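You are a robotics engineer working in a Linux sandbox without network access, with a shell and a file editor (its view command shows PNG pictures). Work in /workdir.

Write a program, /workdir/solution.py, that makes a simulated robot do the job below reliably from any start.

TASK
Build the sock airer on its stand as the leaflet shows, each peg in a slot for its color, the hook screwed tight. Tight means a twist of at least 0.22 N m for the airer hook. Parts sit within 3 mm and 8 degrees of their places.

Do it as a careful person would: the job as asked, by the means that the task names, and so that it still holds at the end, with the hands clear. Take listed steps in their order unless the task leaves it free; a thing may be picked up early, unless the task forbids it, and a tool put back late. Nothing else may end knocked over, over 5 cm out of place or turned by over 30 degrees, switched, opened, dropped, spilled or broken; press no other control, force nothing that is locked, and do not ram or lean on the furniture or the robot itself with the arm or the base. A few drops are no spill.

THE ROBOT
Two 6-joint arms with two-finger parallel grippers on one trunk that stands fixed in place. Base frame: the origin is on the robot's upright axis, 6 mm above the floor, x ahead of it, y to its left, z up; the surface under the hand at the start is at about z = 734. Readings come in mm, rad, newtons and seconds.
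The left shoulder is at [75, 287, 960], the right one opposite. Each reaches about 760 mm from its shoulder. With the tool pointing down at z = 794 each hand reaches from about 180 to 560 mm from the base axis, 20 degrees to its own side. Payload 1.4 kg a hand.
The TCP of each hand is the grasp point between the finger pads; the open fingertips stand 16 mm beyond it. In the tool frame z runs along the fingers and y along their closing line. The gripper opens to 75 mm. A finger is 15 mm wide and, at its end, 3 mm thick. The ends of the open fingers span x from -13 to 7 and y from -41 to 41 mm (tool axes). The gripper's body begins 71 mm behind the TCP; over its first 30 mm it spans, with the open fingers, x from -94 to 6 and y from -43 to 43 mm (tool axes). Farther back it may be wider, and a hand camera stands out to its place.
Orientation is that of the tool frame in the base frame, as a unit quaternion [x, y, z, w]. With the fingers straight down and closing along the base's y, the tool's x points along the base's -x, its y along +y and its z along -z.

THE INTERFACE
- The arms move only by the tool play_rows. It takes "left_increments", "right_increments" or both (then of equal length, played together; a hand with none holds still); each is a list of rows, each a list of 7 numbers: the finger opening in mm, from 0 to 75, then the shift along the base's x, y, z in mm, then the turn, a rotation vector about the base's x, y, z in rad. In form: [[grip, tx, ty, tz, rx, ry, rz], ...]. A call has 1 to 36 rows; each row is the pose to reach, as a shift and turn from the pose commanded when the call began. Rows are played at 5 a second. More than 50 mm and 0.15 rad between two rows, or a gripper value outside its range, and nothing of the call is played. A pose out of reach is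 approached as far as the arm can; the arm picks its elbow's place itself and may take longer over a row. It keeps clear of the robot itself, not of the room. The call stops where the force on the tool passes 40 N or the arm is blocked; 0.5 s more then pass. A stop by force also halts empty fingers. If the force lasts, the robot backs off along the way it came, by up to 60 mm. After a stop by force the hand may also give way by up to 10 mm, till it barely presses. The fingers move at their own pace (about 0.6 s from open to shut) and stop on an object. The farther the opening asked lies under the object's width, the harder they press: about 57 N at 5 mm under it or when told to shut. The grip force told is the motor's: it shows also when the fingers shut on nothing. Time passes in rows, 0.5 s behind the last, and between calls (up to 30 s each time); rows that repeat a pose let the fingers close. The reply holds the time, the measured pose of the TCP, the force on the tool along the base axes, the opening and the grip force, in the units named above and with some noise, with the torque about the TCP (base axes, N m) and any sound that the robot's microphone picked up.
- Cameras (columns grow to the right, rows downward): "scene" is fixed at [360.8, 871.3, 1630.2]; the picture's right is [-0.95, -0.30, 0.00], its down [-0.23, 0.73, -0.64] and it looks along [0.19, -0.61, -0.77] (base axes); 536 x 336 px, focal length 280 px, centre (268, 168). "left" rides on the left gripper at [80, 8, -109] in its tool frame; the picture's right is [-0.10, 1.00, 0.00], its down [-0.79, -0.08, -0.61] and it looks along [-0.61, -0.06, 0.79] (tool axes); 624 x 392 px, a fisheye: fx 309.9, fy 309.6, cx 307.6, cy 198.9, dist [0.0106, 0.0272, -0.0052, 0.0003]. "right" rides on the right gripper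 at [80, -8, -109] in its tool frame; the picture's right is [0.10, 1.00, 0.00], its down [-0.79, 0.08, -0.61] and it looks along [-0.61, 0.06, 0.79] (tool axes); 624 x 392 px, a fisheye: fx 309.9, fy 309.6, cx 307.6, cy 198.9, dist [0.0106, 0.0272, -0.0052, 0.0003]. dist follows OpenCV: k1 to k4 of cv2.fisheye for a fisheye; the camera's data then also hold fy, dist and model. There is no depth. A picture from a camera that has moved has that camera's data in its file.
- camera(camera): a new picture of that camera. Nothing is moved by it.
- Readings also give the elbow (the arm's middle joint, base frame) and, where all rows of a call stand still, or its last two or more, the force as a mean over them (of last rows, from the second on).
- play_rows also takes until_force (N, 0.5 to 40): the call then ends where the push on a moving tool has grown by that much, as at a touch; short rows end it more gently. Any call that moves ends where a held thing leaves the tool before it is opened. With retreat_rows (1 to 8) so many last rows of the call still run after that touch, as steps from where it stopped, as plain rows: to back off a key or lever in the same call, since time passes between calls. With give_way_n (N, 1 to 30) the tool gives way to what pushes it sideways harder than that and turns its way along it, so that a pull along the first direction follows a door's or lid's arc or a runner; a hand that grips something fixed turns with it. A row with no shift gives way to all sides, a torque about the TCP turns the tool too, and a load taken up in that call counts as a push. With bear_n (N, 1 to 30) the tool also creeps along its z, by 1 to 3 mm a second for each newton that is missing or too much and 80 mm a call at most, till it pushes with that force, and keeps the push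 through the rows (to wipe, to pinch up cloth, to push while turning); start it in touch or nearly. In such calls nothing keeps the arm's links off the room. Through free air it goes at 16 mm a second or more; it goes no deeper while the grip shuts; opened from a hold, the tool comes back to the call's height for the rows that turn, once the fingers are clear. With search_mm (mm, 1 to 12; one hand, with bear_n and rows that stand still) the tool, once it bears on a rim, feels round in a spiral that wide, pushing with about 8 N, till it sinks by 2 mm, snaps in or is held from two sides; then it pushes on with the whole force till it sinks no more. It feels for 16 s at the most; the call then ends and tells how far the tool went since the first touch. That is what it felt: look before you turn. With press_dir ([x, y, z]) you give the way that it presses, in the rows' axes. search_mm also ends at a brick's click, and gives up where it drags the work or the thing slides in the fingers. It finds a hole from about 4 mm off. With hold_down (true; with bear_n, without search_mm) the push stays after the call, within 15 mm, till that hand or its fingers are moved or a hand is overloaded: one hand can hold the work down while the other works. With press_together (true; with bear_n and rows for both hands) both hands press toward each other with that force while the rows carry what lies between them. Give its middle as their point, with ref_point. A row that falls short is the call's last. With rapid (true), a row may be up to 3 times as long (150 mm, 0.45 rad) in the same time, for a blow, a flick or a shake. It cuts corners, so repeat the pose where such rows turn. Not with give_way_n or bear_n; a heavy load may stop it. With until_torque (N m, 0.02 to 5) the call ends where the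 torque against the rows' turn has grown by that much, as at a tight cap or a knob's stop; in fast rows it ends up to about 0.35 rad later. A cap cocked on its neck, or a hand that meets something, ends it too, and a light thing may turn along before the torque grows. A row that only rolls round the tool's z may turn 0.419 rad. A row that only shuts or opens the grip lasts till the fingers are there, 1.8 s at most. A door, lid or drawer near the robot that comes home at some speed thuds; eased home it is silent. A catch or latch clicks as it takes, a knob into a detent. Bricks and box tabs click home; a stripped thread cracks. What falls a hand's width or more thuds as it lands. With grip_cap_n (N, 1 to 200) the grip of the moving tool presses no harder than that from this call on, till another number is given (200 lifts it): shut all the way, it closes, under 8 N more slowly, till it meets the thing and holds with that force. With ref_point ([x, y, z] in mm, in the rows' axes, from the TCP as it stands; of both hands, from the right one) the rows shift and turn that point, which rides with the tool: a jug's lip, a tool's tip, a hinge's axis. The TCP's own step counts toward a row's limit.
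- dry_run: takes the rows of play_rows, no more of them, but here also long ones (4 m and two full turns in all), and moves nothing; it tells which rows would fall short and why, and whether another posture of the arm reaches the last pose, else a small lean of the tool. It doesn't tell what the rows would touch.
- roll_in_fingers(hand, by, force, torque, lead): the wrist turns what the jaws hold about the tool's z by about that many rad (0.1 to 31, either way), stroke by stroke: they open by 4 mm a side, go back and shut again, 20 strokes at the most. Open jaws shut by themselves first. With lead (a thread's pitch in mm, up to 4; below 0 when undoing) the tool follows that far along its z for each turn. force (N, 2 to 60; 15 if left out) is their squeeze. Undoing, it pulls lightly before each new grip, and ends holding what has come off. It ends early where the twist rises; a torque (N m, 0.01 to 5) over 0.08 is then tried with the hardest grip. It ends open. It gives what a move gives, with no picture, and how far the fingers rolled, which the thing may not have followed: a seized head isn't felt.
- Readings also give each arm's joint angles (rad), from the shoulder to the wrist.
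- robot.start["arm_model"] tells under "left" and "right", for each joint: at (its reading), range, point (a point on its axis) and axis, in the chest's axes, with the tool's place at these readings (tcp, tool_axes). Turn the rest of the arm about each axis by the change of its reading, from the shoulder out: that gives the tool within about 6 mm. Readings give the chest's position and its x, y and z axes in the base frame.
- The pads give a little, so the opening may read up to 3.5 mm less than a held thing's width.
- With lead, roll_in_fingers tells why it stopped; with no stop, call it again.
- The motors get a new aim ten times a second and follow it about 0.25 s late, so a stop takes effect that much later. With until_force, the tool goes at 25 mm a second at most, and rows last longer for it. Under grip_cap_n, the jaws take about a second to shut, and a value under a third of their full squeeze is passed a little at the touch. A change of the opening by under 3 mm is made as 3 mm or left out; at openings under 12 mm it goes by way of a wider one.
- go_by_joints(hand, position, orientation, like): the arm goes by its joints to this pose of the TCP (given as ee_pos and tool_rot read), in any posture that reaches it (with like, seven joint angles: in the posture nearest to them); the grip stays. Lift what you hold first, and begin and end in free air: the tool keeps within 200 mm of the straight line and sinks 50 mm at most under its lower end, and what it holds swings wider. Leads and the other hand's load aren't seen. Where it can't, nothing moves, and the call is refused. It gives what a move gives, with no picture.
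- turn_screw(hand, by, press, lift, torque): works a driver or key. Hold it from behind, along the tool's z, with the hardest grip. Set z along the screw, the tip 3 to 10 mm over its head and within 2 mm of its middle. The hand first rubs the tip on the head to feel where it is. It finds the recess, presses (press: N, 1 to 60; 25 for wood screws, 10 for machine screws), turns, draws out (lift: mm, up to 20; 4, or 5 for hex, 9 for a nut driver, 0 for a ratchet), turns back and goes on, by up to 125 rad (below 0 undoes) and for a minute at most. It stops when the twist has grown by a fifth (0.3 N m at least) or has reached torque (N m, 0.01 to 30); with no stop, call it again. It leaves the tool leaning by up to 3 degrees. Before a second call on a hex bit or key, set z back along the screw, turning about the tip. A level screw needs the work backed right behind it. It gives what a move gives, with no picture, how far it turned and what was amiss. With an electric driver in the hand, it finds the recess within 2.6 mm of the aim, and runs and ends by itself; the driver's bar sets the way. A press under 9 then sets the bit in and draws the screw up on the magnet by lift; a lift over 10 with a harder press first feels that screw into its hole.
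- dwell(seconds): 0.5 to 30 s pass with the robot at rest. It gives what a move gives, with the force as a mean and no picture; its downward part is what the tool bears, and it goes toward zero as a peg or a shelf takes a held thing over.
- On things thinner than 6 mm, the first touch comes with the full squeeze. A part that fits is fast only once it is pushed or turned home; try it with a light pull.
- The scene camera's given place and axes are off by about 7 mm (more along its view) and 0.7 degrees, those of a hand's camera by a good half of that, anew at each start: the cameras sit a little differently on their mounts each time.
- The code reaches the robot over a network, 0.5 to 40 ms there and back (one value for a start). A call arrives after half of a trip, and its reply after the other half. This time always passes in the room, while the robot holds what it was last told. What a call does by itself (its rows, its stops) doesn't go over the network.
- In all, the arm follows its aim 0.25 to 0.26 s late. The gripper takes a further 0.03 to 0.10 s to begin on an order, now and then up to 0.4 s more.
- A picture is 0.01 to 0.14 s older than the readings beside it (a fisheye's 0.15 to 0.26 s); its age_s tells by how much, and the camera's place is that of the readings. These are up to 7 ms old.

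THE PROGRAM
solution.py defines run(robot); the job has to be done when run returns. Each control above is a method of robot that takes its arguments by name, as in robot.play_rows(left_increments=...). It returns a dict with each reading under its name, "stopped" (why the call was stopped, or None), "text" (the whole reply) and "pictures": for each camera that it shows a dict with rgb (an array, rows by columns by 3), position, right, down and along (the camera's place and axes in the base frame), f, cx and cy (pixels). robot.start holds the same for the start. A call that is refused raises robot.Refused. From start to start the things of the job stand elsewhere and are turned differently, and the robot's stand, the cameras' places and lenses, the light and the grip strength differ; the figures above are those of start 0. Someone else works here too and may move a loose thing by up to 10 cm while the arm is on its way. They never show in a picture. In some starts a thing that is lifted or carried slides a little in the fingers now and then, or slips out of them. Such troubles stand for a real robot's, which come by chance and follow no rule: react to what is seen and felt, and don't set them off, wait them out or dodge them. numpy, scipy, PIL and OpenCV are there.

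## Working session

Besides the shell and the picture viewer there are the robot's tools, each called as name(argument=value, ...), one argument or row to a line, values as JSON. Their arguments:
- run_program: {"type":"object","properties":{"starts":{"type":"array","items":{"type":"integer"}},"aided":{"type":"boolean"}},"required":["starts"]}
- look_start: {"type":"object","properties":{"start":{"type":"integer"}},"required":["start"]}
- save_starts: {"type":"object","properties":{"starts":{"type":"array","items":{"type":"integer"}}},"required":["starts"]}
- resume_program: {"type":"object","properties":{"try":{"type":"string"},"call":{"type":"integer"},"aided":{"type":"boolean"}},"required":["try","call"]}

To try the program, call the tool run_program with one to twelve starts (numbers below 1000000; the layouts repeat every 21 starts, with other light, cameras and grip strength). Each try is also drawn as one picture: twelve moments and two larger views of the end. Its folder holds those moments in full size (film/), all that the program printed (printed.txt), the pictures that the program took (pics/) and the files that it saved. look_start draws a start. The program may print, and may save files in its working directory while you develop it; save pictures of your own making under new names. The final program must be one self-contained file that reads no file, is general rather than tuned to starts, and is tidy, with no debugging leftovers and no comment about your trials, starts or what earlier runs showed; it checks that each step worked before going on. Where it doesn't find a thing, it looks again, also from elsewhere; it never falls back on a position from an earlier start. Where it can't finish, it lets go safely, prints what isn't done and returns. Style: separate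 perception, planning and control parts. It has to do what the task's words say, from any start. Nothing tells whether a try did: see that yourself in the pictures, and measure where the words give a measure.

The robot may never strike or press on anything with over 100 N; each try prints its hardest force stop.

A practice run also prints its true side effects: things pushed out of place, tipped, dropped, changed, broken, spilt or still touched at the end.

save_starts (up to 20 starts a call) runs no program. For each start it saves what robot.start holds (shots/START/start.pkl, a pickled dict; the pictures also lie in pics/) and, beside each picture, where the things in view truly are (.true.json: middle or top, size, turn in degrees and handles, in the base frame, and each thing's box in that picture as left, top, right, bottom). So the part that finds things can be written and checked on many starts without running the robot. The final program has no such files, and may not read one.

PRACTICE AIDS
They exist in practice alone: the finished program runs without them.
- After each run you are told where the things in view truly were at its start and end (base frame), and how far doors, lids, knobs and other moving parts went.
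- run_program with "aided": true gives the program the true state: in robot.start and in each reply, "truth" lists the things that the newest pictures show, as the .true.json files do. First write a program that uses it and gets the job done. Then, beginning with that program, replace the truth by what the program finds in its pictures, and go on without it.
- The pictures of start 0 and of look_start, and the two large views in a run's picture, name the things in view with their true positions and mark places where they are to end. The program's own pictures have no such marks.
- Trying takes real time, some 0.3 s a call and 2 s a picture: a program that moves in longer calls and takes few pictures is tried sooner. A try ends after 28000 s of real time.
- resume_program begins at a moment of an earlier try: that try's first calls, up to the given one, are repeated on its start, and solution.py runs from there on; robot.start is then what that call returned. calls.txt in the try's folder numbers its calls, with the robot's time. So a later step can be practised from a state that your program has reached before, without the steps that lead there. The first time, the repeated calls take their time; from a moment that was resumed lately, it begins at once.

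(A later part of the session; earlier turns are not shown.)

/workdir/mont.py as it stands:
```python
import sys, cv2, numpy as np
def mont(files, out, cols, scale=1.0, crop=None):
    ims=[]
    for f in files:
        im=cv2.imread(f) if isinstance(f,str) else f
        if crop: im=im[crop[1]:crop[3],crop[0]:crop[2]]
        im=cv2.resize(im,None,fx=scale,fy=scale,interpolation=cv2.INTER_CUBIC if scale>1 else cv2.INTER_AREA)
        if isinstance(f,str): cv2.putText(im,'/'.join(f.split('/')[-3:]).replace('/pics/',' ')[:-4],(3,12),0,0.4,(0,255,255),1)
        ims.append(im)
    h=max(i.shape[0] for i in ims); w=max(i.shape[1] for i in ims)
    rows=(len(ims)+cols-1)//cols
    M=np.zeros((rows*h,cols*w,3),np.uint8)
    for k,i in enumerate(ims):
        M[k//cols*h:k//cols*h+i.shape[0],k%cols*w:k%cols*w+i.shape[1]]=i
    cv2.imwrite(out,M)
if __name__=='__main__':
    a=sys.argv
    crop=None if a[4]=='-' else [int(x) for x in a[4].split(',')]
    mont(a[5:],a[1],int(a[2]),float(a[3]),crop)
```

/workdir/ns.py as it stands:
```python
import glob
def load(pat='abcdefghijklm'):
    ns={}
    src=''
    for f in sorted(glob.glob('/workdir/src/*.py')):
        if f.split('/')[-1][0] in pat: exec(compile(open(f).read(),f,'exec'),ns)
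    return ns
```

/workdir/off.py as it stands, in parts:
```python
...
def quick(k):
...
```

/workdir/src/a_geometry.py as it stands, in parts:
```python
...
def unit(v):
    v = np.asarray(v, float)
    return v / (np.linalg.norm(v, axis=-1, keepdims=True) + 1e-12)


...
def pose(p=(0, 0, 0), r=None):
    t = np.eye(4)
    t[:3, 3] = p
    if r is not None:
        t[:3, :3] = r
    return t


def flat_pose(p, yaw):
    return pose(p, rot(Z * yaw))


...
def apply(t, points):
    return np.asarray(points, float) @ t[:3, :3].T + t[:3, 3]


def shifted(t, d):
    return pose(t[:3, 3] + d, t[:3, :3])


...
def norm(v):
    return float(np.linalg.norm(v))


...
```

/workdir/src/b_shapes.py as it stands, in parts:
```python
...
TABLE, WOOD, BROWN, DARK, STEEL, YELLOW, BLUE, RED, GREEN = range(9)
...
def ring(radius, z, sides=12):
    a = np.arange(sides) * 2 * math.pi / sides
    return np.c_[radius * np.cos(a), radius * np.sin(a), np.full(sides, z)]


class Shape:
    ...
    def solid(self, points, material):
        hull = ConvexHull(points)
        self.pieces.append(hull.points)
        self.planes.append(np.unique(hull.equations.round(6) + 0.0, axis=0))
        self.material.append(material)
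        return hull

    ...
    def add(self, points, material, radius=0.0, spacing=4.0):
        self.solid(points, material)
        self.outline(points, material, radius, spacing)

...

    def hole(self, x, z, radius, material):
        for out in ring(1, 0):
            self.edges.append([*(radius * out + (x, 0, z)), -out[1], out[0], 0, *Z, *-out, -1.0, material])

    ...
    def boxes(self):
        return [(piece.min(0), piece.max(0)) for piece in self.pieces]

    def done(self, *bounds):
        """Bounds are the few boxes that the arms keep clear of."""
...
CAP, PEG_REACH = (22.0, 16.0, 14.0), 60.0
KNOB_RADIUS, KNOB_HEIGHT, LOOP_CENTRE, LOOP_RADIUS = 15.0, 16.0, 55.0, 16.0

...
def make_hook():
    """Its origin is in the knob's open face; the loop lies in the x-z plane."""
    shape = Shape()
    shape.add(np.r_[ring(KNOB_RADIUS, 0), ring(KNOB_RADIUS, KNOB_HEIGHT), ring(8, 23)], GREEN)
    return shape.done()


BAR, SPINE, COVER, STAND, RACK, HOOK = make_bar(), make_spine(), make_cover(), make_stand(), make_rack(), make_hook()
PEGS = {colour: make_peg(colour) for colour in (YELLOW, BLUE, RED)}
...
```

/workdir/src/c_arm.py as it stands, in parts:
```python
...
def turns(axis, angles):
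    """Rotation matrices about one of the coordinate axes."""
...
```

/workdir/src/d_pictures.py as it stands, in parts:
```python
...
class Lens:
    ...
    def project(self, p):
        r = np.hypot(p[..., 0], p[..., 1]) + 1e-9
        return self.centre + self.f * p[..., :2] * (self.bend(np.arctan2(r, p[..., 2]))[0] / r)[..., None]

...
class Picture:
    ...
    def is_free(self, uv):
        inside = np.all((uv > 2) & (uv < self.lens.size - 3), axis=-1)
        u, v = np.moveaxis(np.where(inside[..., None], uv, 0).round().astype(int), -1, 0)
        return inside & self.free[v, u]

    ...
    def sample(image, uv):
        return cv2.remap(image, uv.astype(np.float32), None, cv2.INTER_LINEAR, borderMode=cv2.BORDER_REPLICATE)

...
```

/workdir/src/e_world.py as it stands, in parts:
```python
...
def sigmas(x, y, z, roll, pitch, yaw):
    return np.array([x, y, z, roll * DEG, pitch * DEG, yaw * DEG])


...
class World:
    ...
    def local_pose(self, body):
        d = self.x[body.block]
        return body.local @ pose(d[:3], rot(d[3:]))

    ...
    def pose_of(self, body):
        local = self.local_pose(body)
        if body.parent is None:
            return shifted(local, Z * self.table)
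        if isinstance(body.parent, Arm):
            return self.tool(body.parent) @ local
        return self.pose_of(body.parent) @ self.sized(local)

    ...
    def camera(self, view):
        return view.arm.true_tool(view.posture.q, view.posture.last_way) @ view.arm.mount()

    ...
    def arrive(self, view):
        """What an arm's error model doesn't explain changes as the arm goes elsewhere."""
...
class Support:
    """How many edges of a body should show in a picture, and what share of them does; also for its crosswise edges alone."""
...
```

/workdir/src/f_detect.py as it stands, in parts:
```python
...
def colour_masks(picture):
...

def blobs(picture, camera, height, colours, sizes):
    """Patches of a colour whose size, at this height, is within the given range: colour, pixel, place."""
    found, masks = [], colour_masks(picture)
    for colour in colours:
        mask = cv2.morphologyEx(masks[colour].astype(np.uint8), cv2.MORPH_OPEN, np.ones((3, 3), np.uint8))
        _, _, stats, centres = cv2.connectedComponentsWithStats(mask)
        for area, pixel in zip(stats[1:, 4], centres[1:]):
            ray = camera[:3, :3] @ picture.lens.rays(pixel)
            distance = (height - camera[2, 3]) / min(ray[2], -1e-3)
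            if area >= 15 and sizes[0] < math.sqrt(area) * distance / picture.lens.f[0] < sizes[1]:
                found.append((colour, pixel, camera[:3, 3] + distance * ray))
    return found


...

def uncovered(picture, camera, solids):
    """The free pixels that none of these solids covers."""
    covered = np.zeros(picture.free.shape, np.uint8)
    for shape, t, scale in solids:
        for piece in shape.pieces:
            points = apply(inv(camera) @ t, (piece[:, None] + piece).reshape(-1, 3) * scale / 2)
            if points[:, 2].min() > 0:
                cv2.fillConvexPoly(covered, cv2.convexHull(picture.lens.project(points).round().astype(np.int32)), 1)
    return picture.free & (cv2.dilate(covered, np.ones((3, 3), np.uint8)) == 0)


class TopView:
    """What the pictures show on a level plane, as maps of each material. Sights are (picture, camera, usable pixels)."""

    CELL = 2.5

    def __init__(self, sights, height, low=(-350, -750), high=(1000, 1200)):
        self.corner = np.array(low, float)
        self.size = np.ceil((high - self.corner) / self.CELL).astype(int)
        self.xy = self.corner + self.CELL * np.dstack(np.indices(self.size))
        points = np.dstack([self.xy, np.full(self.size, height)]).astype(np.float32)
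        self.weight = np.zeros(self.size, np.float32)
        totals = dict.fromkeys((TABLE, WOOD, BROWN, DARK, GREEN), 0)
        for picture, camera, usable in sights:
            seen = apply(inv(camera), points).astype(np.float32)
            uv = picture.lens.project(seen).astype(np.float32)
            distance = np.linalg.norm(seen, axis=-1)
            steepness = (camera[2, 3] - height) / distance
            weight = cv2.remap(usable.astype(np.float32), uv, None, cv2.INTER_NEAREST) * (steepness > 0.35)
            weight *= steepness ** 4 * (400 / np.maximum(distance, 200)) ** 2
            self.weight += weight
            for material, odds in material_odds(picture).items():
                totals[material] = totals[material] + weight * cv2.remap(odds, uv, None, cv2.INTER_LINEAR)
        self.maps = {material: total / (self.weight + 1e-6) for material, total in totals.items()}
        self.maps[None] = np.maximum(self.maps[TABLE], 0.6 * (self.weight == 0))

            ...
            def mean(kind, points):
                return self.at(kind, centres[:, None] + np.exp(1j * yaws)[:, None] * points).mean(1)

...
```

View /workdir/v/a.png

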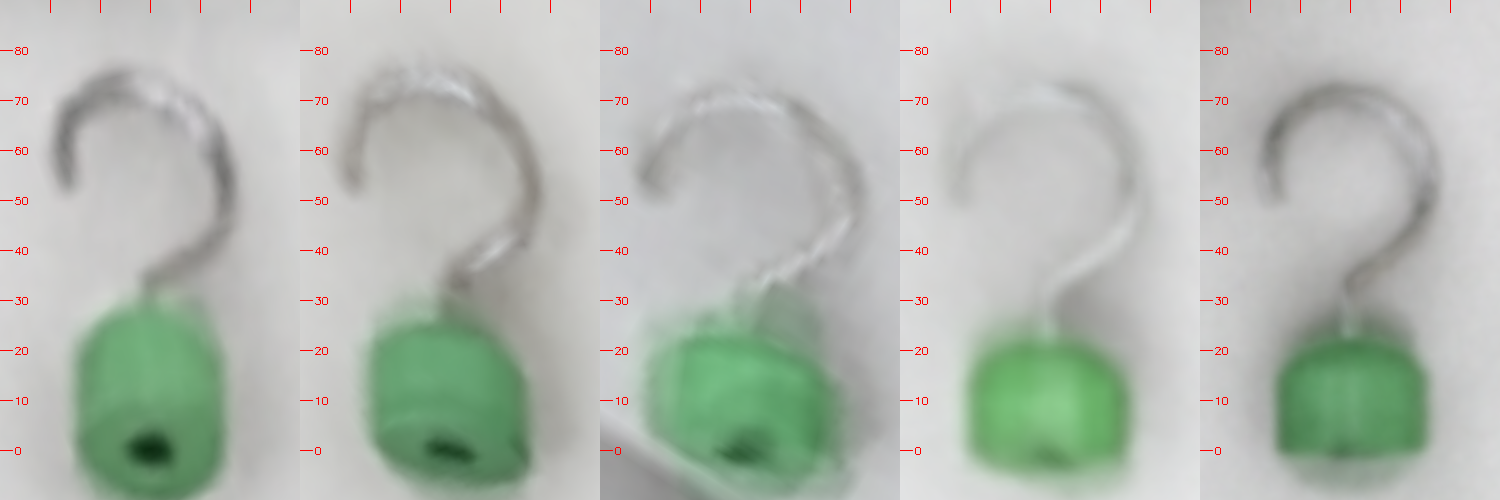

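```bash
cd /workdir && cat > t13.py <<'E'
from off import *
ims=[]
for k in map(int,sys.argv[1:]):
    S,W,views=quick(k);st=[b for b in W.bodies if b.name=='stand'][0];T=W.pose_of(st)
    if T[0,1]<0: T=T@flat_pose((0,0,0),math.pi)
    gx,gy=np.meshgrid(np.arange(-500,500,2.5),np.arange(450,-300,-2.5));P=apply(T,np.dstack([gx,gy,0*gx]))
    acc=0;w=0
    for v in views:
        c=W.camera(v);p=apply(inv(c),P);uv=v.picture.lens.project(p);d=np.linalg.norm(p,axis=-1);ww=v.picture.is_free(uv)*((c[2,3]-W.table)/d)**14
        acc=acc+ww[...,None]*v.picture.sample(v.picture.rgb,uv);w=w+ww
    im=np.clip((acc/(w[...,None]+1e-12))[...,::-1]**1.6*215,0,255).astype(np.uint8).copy()
    for y in (200,300): cv2.line(im,(0,int((450-y)/2.5)),(15,int((450-y)/2.5)),(0,0,255))
    cv2.putText(im,str(k),(20,20),0,0.6,(0,0,255));ims.append(im)
mont(ims,'v/a.png',4,1)
E
python3 t13.py 0 1 2 4 5 8 9 10 13 14 15 16 17 3 7 11
```

```text
(no output)
```

View /workdir/v/a.png

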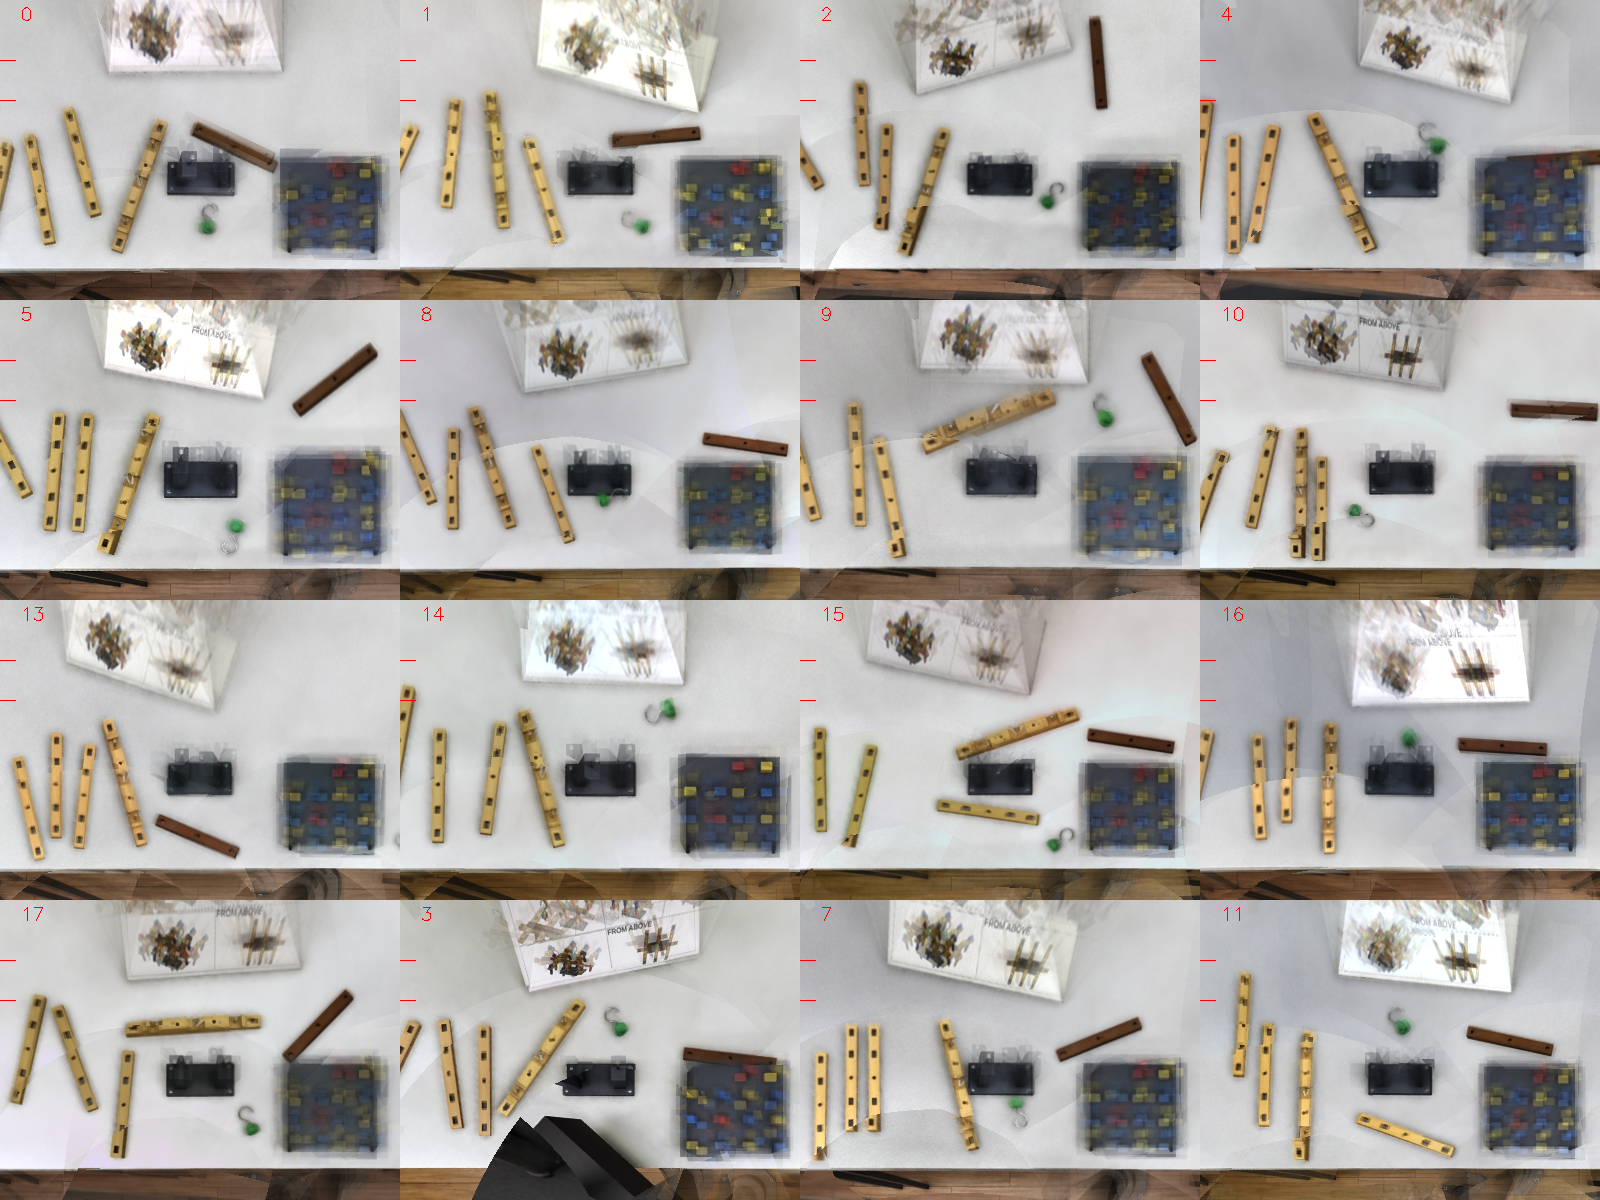

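```bash
cd /workdir && python3 - <<'E'
s=open('src/b_shapes.py').read()
s=s.replace("KNOB_RADIUS, KNOB_HEIGHT, LOOP_CENTRE, LOOP_RADIUS = 15.0, 16.0, 55.0, 16.0",
"""KNOB_RADIUS, KNOB_HEIGHT, KNOB_TOP, WIRE_RADIUS = 15.0, 15.2, 20.3, 2.0
WIRE = np.array([(0, 0, 22), (0, 0, 33)] + [(16 * math.cos(a), 0, 55 + 16 * math.sin(a)) for a in np.linspace(-35, 190, 8) * DEG])""")
i=s.index("    shape.add(np.r_[ring(KNOB_RADIUS, 0)");j=s.index("BAR, SPINE, COVER, STAND")
s=s[:i]+'''    shape.add(np.r_[ring(KNOB_RADIUS, 0), ring(KNOB_RADIUS, KNOB_HEIGHT), ring(10, KNOB_TOP)], GREEN, spacing=3.5)
    shape.hole(0, 0, 4.2, GREEN, up=-1)
    blob = WIRE_RADIUS * np.r_[np.eye(3), -np.eye(3)]
    for a, b in zip(WIRE[:-1], WIRE[1:]):
        shape.solid(np.r_[a + blob, b + blob], STEEL)
    return shape.done(shape.boxes()[0], (WIRE.min(0) - WIRE_RADIUS, WIRE.max(0) + WIRE_RADIUS))


'''+s[j:]
s=s.replace('''    def hole(self, x, z, radius, material):
        for out in ring(1, 0):
            self.edges.append([*(radius * out + (x, 0, z)), -out[1], out[0], 0, *Z, *-out, -1.0, material])''','''    def hole(self, x, z, radius, material, up=1):
        for out in ring(1, 0):
            self.edges.append([*(radius * out + (x, 0, z)), -out[1], out[0], 0, *(up * Z), *-out, -1.0, material])''')
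open('src/b_shapes.py','w').write(s)
s=open('src/f_detect.py').read()
i=s.index("def uncovered(");j=s.index("class TopView")
s=s[:i]+'''def silhouette(picture, camera, solids, skip=None):
    covered = np.zeros(picture.free.shape, np.uint8)
    for shape, t, scale in solids:
        for piece, material in zip(shape.pieces, shape.material):
            if material == skip:
                continue
            points = apply(inv(camera) @ t, scale * (piece if len(piece) > 8 else (piece[:, None] + piece).reshape(-1, 3) / 2))
            if points[:, 2].min() > 0:
                cv2.fillConvexPoly(covered, cv2.convexHull((8 * picture.lens.project(points)).round().astype(np.int32)), 1, shift=3)
    return covered


@dataclass
class Sight:
    """A picture, where it was taken from, and its pixels that no known thing covers."""
    picture: Picture
    camera: np.ndarray
    usable: np.ndarray

    @staticmethod
    def of(world, view, without=()):
        camera = world.camera(view)
        covered = silhouette(view.picture, camera, [world.solid(body) for body in world.bodies if body not in without])
        return Sight(view.picture, camera, view.picture.free & (cv2.dilate(covered, np.ones((3, 3), np.uint8)) == 0))

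    def pixels(self, points):
        return self.picture.lens.project(apply(inv(self.camera), points))

    def shows(self, points):
        uv = self.pixels(points)
        free = self.picture.is_free(uv)
        u, v = np.moveaxis(np.where(free[..., None], uv, 0).round().astype(int), -1, 0)
        return free & self.usable[v, u]

    def likeness(self, solids, colour):
        """For each solid, how well its outline agrees with the patch of this colour that it lies on."""
        masks = [silhouette(self.picture, self.camera, [solid], STEEL) for solid in solids]
        x, y, w, h = cv2.boundingRect(np.bitwise_or.reduce(masks))
        window = np.s_[y:y + h, x:x + w]
        usable = self.usable[window]
        patch = colour_masks(self.picture)[colour][window] & usable
        masks = np.array([mask[window] > 0 for mask in masks]) & usable
        return ((masks & patch).sum((1, 2)) + 1) / ((masks | patch).sum((1, 2)) + 10)

    def wire_contrast(self, places, scale):
        """For each pose of the hook, how much a thin line stands out where its wire would be."""
        wire = scale * np.concatenate([np.linspace(a, b, 3, endpoint=False) for a, b in zip(WIRE[:-1], WIRE[1:])])
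        points = np.array([apply(t, wire) for t in places])
        across = unit(np.cross(np.gradient(points, axis=1), points - self.camera[:3, 3]))
        left, a, b, c, right = (self.picture.sample(self.picture.features, self.pixels(points + d * across))
                                for d in (-4.5, -1.1, 0, 1.1, 4.5))
        contrast = np.mean([np.minimum(*(np.linalg.norm(v - side, axis=-1) for side in (left, right))) for v in (a, b, c)], 0)
        return (np.sqrt(np.minimum(contrast, 0.1)) * self.shows(points)).mean(1)


def resting(shape, scale, r, xy):
    """The pose on the table with this attitude and with the first piece's middle over xy."""
    points = scale * np.vstack(shape.pieces) @ r.T
    return pose(np.r_[xy - (scale * r @ shape.pieces[0].mean(0))[:2], -points[:, 2].min()], r)


def lying(shape, roll):
    """The attitude in which a thing that is rolled so lies on its first piece and on its far end, which points along x."""
    way = np.sign(shape.pieces[-1][:, 2].mean() - shape.pieces[0][:, 2].mean())
    r = turns(1, way * (90 + np.arange(20)) * DEG) @ rot(Z * roll)
    head, tail = ((np.vstack(pieces) @ r[:, 2].T).min(0) for pieces in (shape.pieces[:1], shape.pieces[1:]))
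    return r[np.abs(head - tail).argmin()]


def spots_of(sights, height, colour, sizes):
    """Places where the pictures agree on a patch of a colour, the best attested first."""
    places = [place for sight in sights for _, _, place in blobs(sight.picture, sight.camera, height, [colour], sizes, sight.usable)]
    places = np.array(places).reshape(-1, 3)
    while len(places):
        near = np.linalg.norm(places[:, None] - places, axis=2) < 14
        best = near[near.sum(1).argmax()]
        yield np.median(places[best], axis=0)
        places = places[~best]


def hook_pose(sights, spot, table, scale):
    """The likeliest pose on the table of a hook whose knob is at this spot."""
    def best(attitudes, xy):
        places = [resting(HOOK, scale, r, xy + d) for r, d in attitudes]
        raised = [shifted(t, Z * table) for t in places]
        scores = sum(sight.likeness([(HOOK, t, scale) for t in raised], GREEN) + 2 * sight.wire_contrast(raised, scale) for sight in sights)
        return scores.max() / len(sights), places[scores.argmax()]

    yaws, rolls = np.arange(0, 360, 7.5) * DEG, np.array([-150, -30, 0, 30, 150, 180]) * DEG
    options = [best([(rot(Z * yaw) @ r, 0) for yaw in yaws], spot[:2]) for r in [np.eye(3)] + [lying(HOOK, roll + math.pi / 2) for roll in rolls]]
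    score, place = max(options, key=lambda option: option[0])
    return score, place


'''+s[j:]
s=s.replace("def blobs(picture, camera, height, colours, sizes):","def blobs(picture, camera, height, colours, sizes, usable=True):").replace("masks[colour].astype(np.uint8), cv2.MORPH_OPEN","(masks[colour] & usable).astype(np.uint8), cv2.MORPH_OPEN")
s=s.replace('''as maps of each material. Sights are (picture, camera, usable pixels)."""''','as maps of each material."""')
s=s.replace("        for picture, camera, usable in sights:\n","        for sight in sights:\n            picture, camera, usable = sight.picture, sight.camera, sight.usable\n")
open('src/f_detect.py','w').write(s)
E
cat > t14.py <<'E'
from off import *
ims=[]
def draw(W,v,T,sh,size=60,zoom=2.2):
    c=W.camera(v);L=v.picture.lens;im=cv2.resize(v.rgb[...,::-1],None,fx=zoom,fy=zoom,interpolation=cv2.INTER_CUBIC)
    px=lambda P:((L.project(apply(inv(c)@T,P*W.scale))+0.5)*zoom-0.5)
    cv2.polylines(im,[cv2.convexHull(px(sh.pieces[0]).astype(np.int32))],True,(0,0,255))
    for p in px(WIRE): cv2.circle(im,tuple(p.astype(int)),1,(255,0,0),-1)
    u,w=px(np.array([0,0,30.])).astype(int);n=int(size*zoom*0.75);im=cv2.copyMakeBorder(im,n,n,n,n,0);return im[w:w+2*n,u:u+2*n].copy()
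for k in map(int,sys.argv[2:]):
    S,W,views=quick(k);t0=time.time()
    sights=[Sight.of(W,v) for v in views]
    spot=next(spots_of(sights,W.table+14,GREEN,(15,40)))
    order=sorted(range(len(views)),key=lambda i:-sights[i].shows(spot+np.r_[ring(25,0),ring(50,-10)]).mean()*(sights[i].camera[2,3]-spot[2])/norm(sights[i].camera[:3,3]-spot)**2)[:3]
    sc,t=hook_pose([sights[i] for i in order],spot,W.table,W.scale);t1=time.time()
    b=W.add('hook',HOOK,None,t,sigmas(2,2,2,2,5,8))
    for i in order: W.arrive(views[i]);W.fit(views[i],reaches=(4,2.5,2))
    T=W.pose_of(b);ax=T[:3,2]
    print(k,'%.2f'%sc,spot[:2].round(),'yaw %.0f->%.0f tilt %.0f->%.0f'%(math.atan2(t[1,2],t[0,2])/DEG,math.atan2(ax[1],ax[0])/DEG,math.asin(t[2,2])/DEG,math.asin(ax[2])/DEG),'roll %.0f'%(math.atan2(T[2,0],T[2,1])/DEG),'z %.1f'%((T[2,3]-W.table)/W.scale),['%.2f'%views[i].support.get(b,Support()).share for i in order],'%.1f'%(t1-t0))
    ims+=[draw(W,views[i],T,HOOK) for i in order[:2]];cv2.putText(ims[-2],str(k),(5,15),0,0.5,(0,0,255))
    pickle.dump(W.local_pose(b),open(f'v/hook{k}.pkl','wb'))
mont(ims,sys.argv[1],8,1)
E
(python3 t14.py v/a.png 0 1 2 3 4 5 6 7 8 9 10 11 > v/o1.txt 2>&1 &  python3 t14.py v/b.png 12 13 14 15 16 17 18 19 20 > v/o2.txt 2>&1; wait); cat v/o1.txt v/o2.txt; python3 -c "
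import cv2,numpy as np;cv2.imwrite('v/a.png',np.vstack([cv2.imread('v/a.png'),cv2.imread('v/b.png')]))"
```

```text
0 1.15 [442. 113.] yaw -15->-10 tilt -8->-11 roll -36 z 17.8 ['0.82', '0.90', '0.93'] 1.0
1 1.15 [367. -13.] yaw 60->55 tilt -8->-10 roll -22 z 17.3 ['0.98', '0.81', '0.98'] 0.9
2 1.15 [378.  27.] yaw -30->-30 tilt -13->-12 roll -6 z 18.0 ['0.89', '0.85', '0.83'] 0.9
3 1.14 [361. 552.] yaw 75->71 tilt -8->-8 roll -36 z 18.7 ['0.90', '0.92', '0.98'] 0.8
4 1.14 [507.  83.] yaw 45->43 tilt -8->-5 roll -33 z 16.1 ['0.98', '0.81', '0.94'] 0.8
5 1.09 [374.  95.] yaw 158->161 tilt -13->-8 roll -10 z 17.1 ['0.75', '0.97', '0.89'] 0.9
6 1.02 [409.  99.] yaw -120->-116 tilt -7->-9 roll 36 z 17.4 ['0.79', '0.86', '0.87'] 0.9
7 1.13 [434. 103.] yaw -158->-160 tilt -13->-11 roll 2 z 17.4 ['0.68', '0.86', '0.93'] 0.9
8 1.14 [473. 160.] yaw -90->-83 tilt -8->-5 roll -17 z 15.7 ['0.73', '0.75', '0.82'] 0.9
9 1.20 [ 610. -180.] yaw 15->17 tilt -8->-6 roll -29 z 16.7 ['0.97', '0.85', '0.98'] 0.9
10 0.92 [418. 295.] yaw -128->-127 tilt -13->-10 roll -3 z 17.4 ['0.84', '0.82', '0.76'] 0.9
11 1.12 [603.  16.] yaw 30->26 tilt -8->-8 roll -31 z 17.4 ['0.96', '0.95', '0.80'] 0.9
12 1.05 [425. -23.] yaw -52->-42 tilt -8->-10 roll -22 z 18.0 ['0.88', '0.72', '0.82'] 0.9
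13 1.03 [ 377. -497.] yaw -158->-156 tilt -7->-4 roll 29 z 16.3 ['0.58', '0.65', '0.60'] 0.9
14 1.12 [739. -92.] yaw 105->99 tilt -8->-7 roll -30 z 17.9 ['0.76', '0.70', '0.89'] 0.9
15 1.22 [295. -82.] yaw -52->-54 tilt -8->-9 roll -22 z 18.3 ['0.88', '0.75', '0.87'] 0.8
16 0.92 [680.  20.] yaw 0->-18 tilt 90->85 roll 122 z 6.4 ['0.74', '0.85', '0.72'] 0.9
17 1.26 [331. 130.] yaw 30->28 tilt -8->-12 roll -29 z 16.9 ['0.86', '0.89', '0.75'] 1.0
18 1.15 [374.  -7.] yaw 105->103 tilt -13->-11 roll -2 z 17.7 ['0.89', '0.93', '0.97'] 0.7
19 0.95 [397.  83.] yaw 45->45 tilt -8->-6 roll -34 z 16.7 ['0.80', '0.97', '0.98'] 1.0
20 1.06 [ 496. -383.] yaw -173->-177 tilt -13->-8 roll 2 z 18.2 ['0.88', '0.94', '0.95'] 0.7
```

View /workdir/v/a.png

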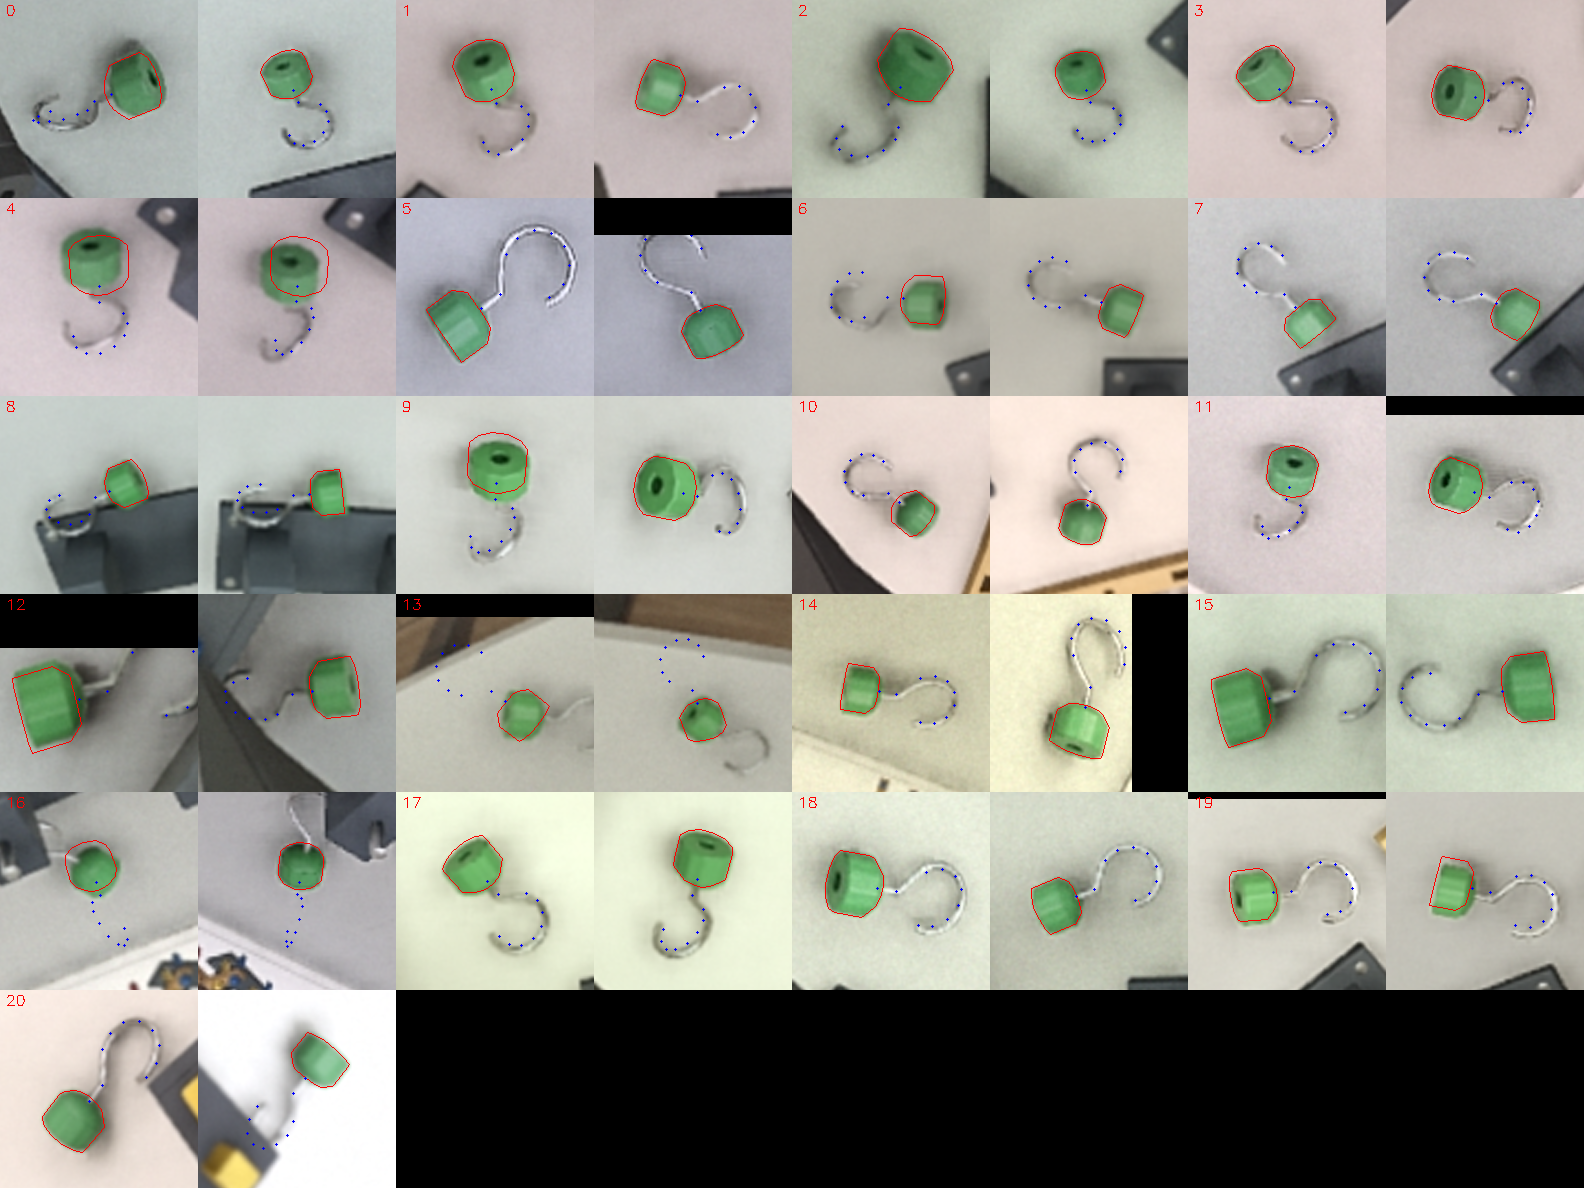

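```bash
cd /workdir && python3 - <<'E'
s=open('src/f_detect.py').read()
i=s.index("        contrast = np.mean([np.minimum(*(np.linalg");j=s.index("def resting(")
s=s[:i]+'''        contrast = np.mean([np.minimum(*(np.linalg.norm(v - side, axis=-1) for side in (left, right))) for v in (a, b, c)], 0)
        contrast = np.clip(contrast - 0.7 * np.linalg.norm(left - right, axis=-1), 0, 0.1)
        return (np.sqrt(contrast) * self.shows(points)).mean(1)

    def hole_contrast(self, places, scale):
        """For each pose of the hook, whether the knob's hole shows dark where it should."""
        points = np.array([apply(t, scale * np.r_[ring(2, 0, 6), ring(9, 0, 6)]) for t in places])
        lightness = self.picture.sample(self.picture.features, self.pixels(points))[..., 0]
        facing = np.array([t[:3, 2] @ unit(t[:3, 3] - self.camera[:3, 3]) for t in places])
        darkness = np.median(lightness[:, 6:], axis=1) - lightness[:, :6].min(1)
        return np.clip(darkness - 0.12, -0.12, 0.12) * np.clip(3 * facing - 0.6, 0, 1)


'''+s[j:]
i=s.index("def spots_of(");j=s.index("class TopView")
s=s[:i]+'''def spots_of(sights, height, colour, sizes):
    """Places where the pictures agree on a patch of a colour, the best attested first; with each, the sights that show it best."""
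    found = [(sight, place) for sight in sights for _, _, place in blobs(sight.picture, sight.camera, height, [colour], sizes, sight.usable)]

    def worth(entry):
        sight, place = entry
        away = sight.camera[:3, 3] - place
        return sight.shows(place + np.r_[ring(22, 0), ring(50, -8)]).mean() ** 2 * away[2] / norm(away) ** 2

    while found:
        places = np.array([place for _, place in found])
        near = np.linalg.norm(places[:, None] - places, axis=2) < 14
        best = near[near.sum(1).argmax()]
        yield np.median(places[best], axis=0), sorted(itertools.compress(found, best), key=worth)[::-1][:4]
        found = list(itertools.compress(found, ~best))


def hook_pose(spot, witnesses, table, scale):
    """The likeliest pose on the table of a hook whose knob is at this spot."""
    attitudes = [np.eye(3)] + [lying(HOOK, roll * DEG) for roll in (-110, -70, 70, 110)]
    places = [resting(HOOK, scale, rot(Z * yaw * DEG) @ r, spot[:2]) for r in attitudes for yaw in range(0, 360, 6)]
    scores = 0
    for sight, place in witnesses:
        raised = [shifted(t, np.r_[(place - spot)[:2], table]) for t in places]
        scores += (sight.likeness([(HOOK, t, scale) for t in raised], GREEN) + 2 * sight.wire_contrast(raised, scale)
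                   + sight.hole_contrast(raised, scale))
    return scores / len(witnesses), places


'''+s[j:]
open('src/f_detect.py','w').write(s)
s=open('t14.py').read()
i=s.index("    spot=next(");j=s.index("t1=time.time()")
s=s[:i]+'''    spot,wit=next(spots_of(sights,W.table+14,GREEN,(15,40)));order=[[s is w for s in sights].index(True) for w,_ in wit][:3]
    scs,pl=hook_pose(spot,wit,W.table,W.scale);t=pl[scs.argmax()];sc=scs.max();sec=max(s for s,p in zip(scs,pl) if p[:3,2]@t[:3,2]<0.85);print('margin %.2f'%(sc-sec),end=' ');'''+s[j:]
open('t14.py','w').write(s)
E
(python3 t14.py v/a.png 0 1 2 3 4 5 6 7 8 9 10 11 > v/o1.txt 2>&1 &  python3 t14.py v/b.png 12 13 14 15 16 17 18 19 20 > v/o2.txt 2>&1; wait); cat v/o1.txt v/o2.txt
```

```text
margin 0.29 0 1.09 [442. 113.] yaw -12->-10 tilt -10->-11 roll -10 z 18.0 ['0.83', '0.89', '0.85'] 0.9
margin 0.16 1 0.90 [367. -13.] yaw 54->53 tilt -10->-11 roll -19 z 17.3 ['0.90', '0.72', '0.94'] 0.7
margin 0.23 2 1.01 [378.  27.] yaw -30->-30 tilt -10->-12 roll -17 z 17.5 ['0.90', '0.83', '0.88'] 0.8
margin 0.23 3 1.01 [361. 552.] yaw 72->71 tilt -10->-10 roll -24 z 17.8 ['0.93', '0.98', '0.86'] 0.8
margin 0.24 4 1.07 [507.  83.] yaw 42->43 tilt -10->-6 roll -27 z 16.1 ['0.96', '0.95', '0.84'] 0.8
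margin 0.09 5 0.88 [374.  95.] yaw 162->163 tilt -10->-5 roll 161 z 16.4 ['0.86', '0.91', '0.95'] 0.8
margin 0.15 6 0.82 [409.  99.] yaw -114->-115 tilt -10->-11 roll -21 z 17.2 ['0.76', '0.86', '0.94'] 0.8
margin 0.13 7 0.89 [434. 103.] yaw -162->-161 tilt -10->-8 roll -21 z 17.1 ['0.79', '0.79', '0.82'] 0.8
margin 0.01 8 0.76 [473. 160.] yaw 144->144 tilt -10->-12 roll 161 z 18.2 ['0.65', '0.53', '0.51'] 0.8
margin 0.30 9 1.10 [ 610. -180.] yaw 18->18 tilt -10->-7 roll -28 z 16.7 ['0.89', '0.81', '1.00'] 0.8
margin 0.06 10 0.77 [418. 295.] yaw -126->-128 tilt -10->-8 roll -20 z 17.2 ['0.90', '0.90', '0.86'] 0.8
margin 0.19 11 0.98 [603.  16.] yaw 24->23 tilt -10->-9 roll -19 z 17.4 ['0.97', '0.78', '0.97'] 0.7
margin 0.08 12 0.83 [425. -23.] yaw -48->-42 tilt -10->-12 roll -19 z 17.8 ['0.84', '0.70', '0.83'] 1.5
margin 0.08 13 0.83 [ 377. -497.] yaw 54->51 tilt -10->-12 roll -12 z 18.4 ['0.83', '0.85', '0.97'] 0.7
margin 0.07 14 0.82 [739. -92.] yaw 102->94 tilt -10->-11 roll -10 z 16.7 ['0.86', '0.86', '0.95'] 0.8
margin 0.21 15 0.98 [295. -82.] yaw -54->-54 tilt -10->-10 roll -20 z 18.3 ['0.90', '0.80', '0.93'] 0.8
margin 0.00 16 0.77 [680.  20.] yaw 0->13 tilt -10->-5 roll 25 z 15.8 ['0.63', '0.61', '0.64'] 0.8
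margin 0.23 17 0.97 [331. 130.] yaw 24->28 tilt -10->-13 roll -21 z 17.5 ['0.85', '0.86', '0.68'] 0.8
margin 0.06 18 0.86 [374.  -7.] yaw 102->102 tilt -10->-10 roll -160 z 17.5 ['0.93', '0.92', '0.93'] 0.6
margin 0.14 19 0.92 [397.  83.] yaw 48->46 tilt -10->-6 roll 25 z 17.1 ['0.75', '0.95', '0.98'] 0.8
margin 0.03 20 0.76 [ 496. -383.] yaw -174->-176 tilt -10->-7 roll 158 z 17.3 ['0.81', '0.89', '0.94'] 0.6
```

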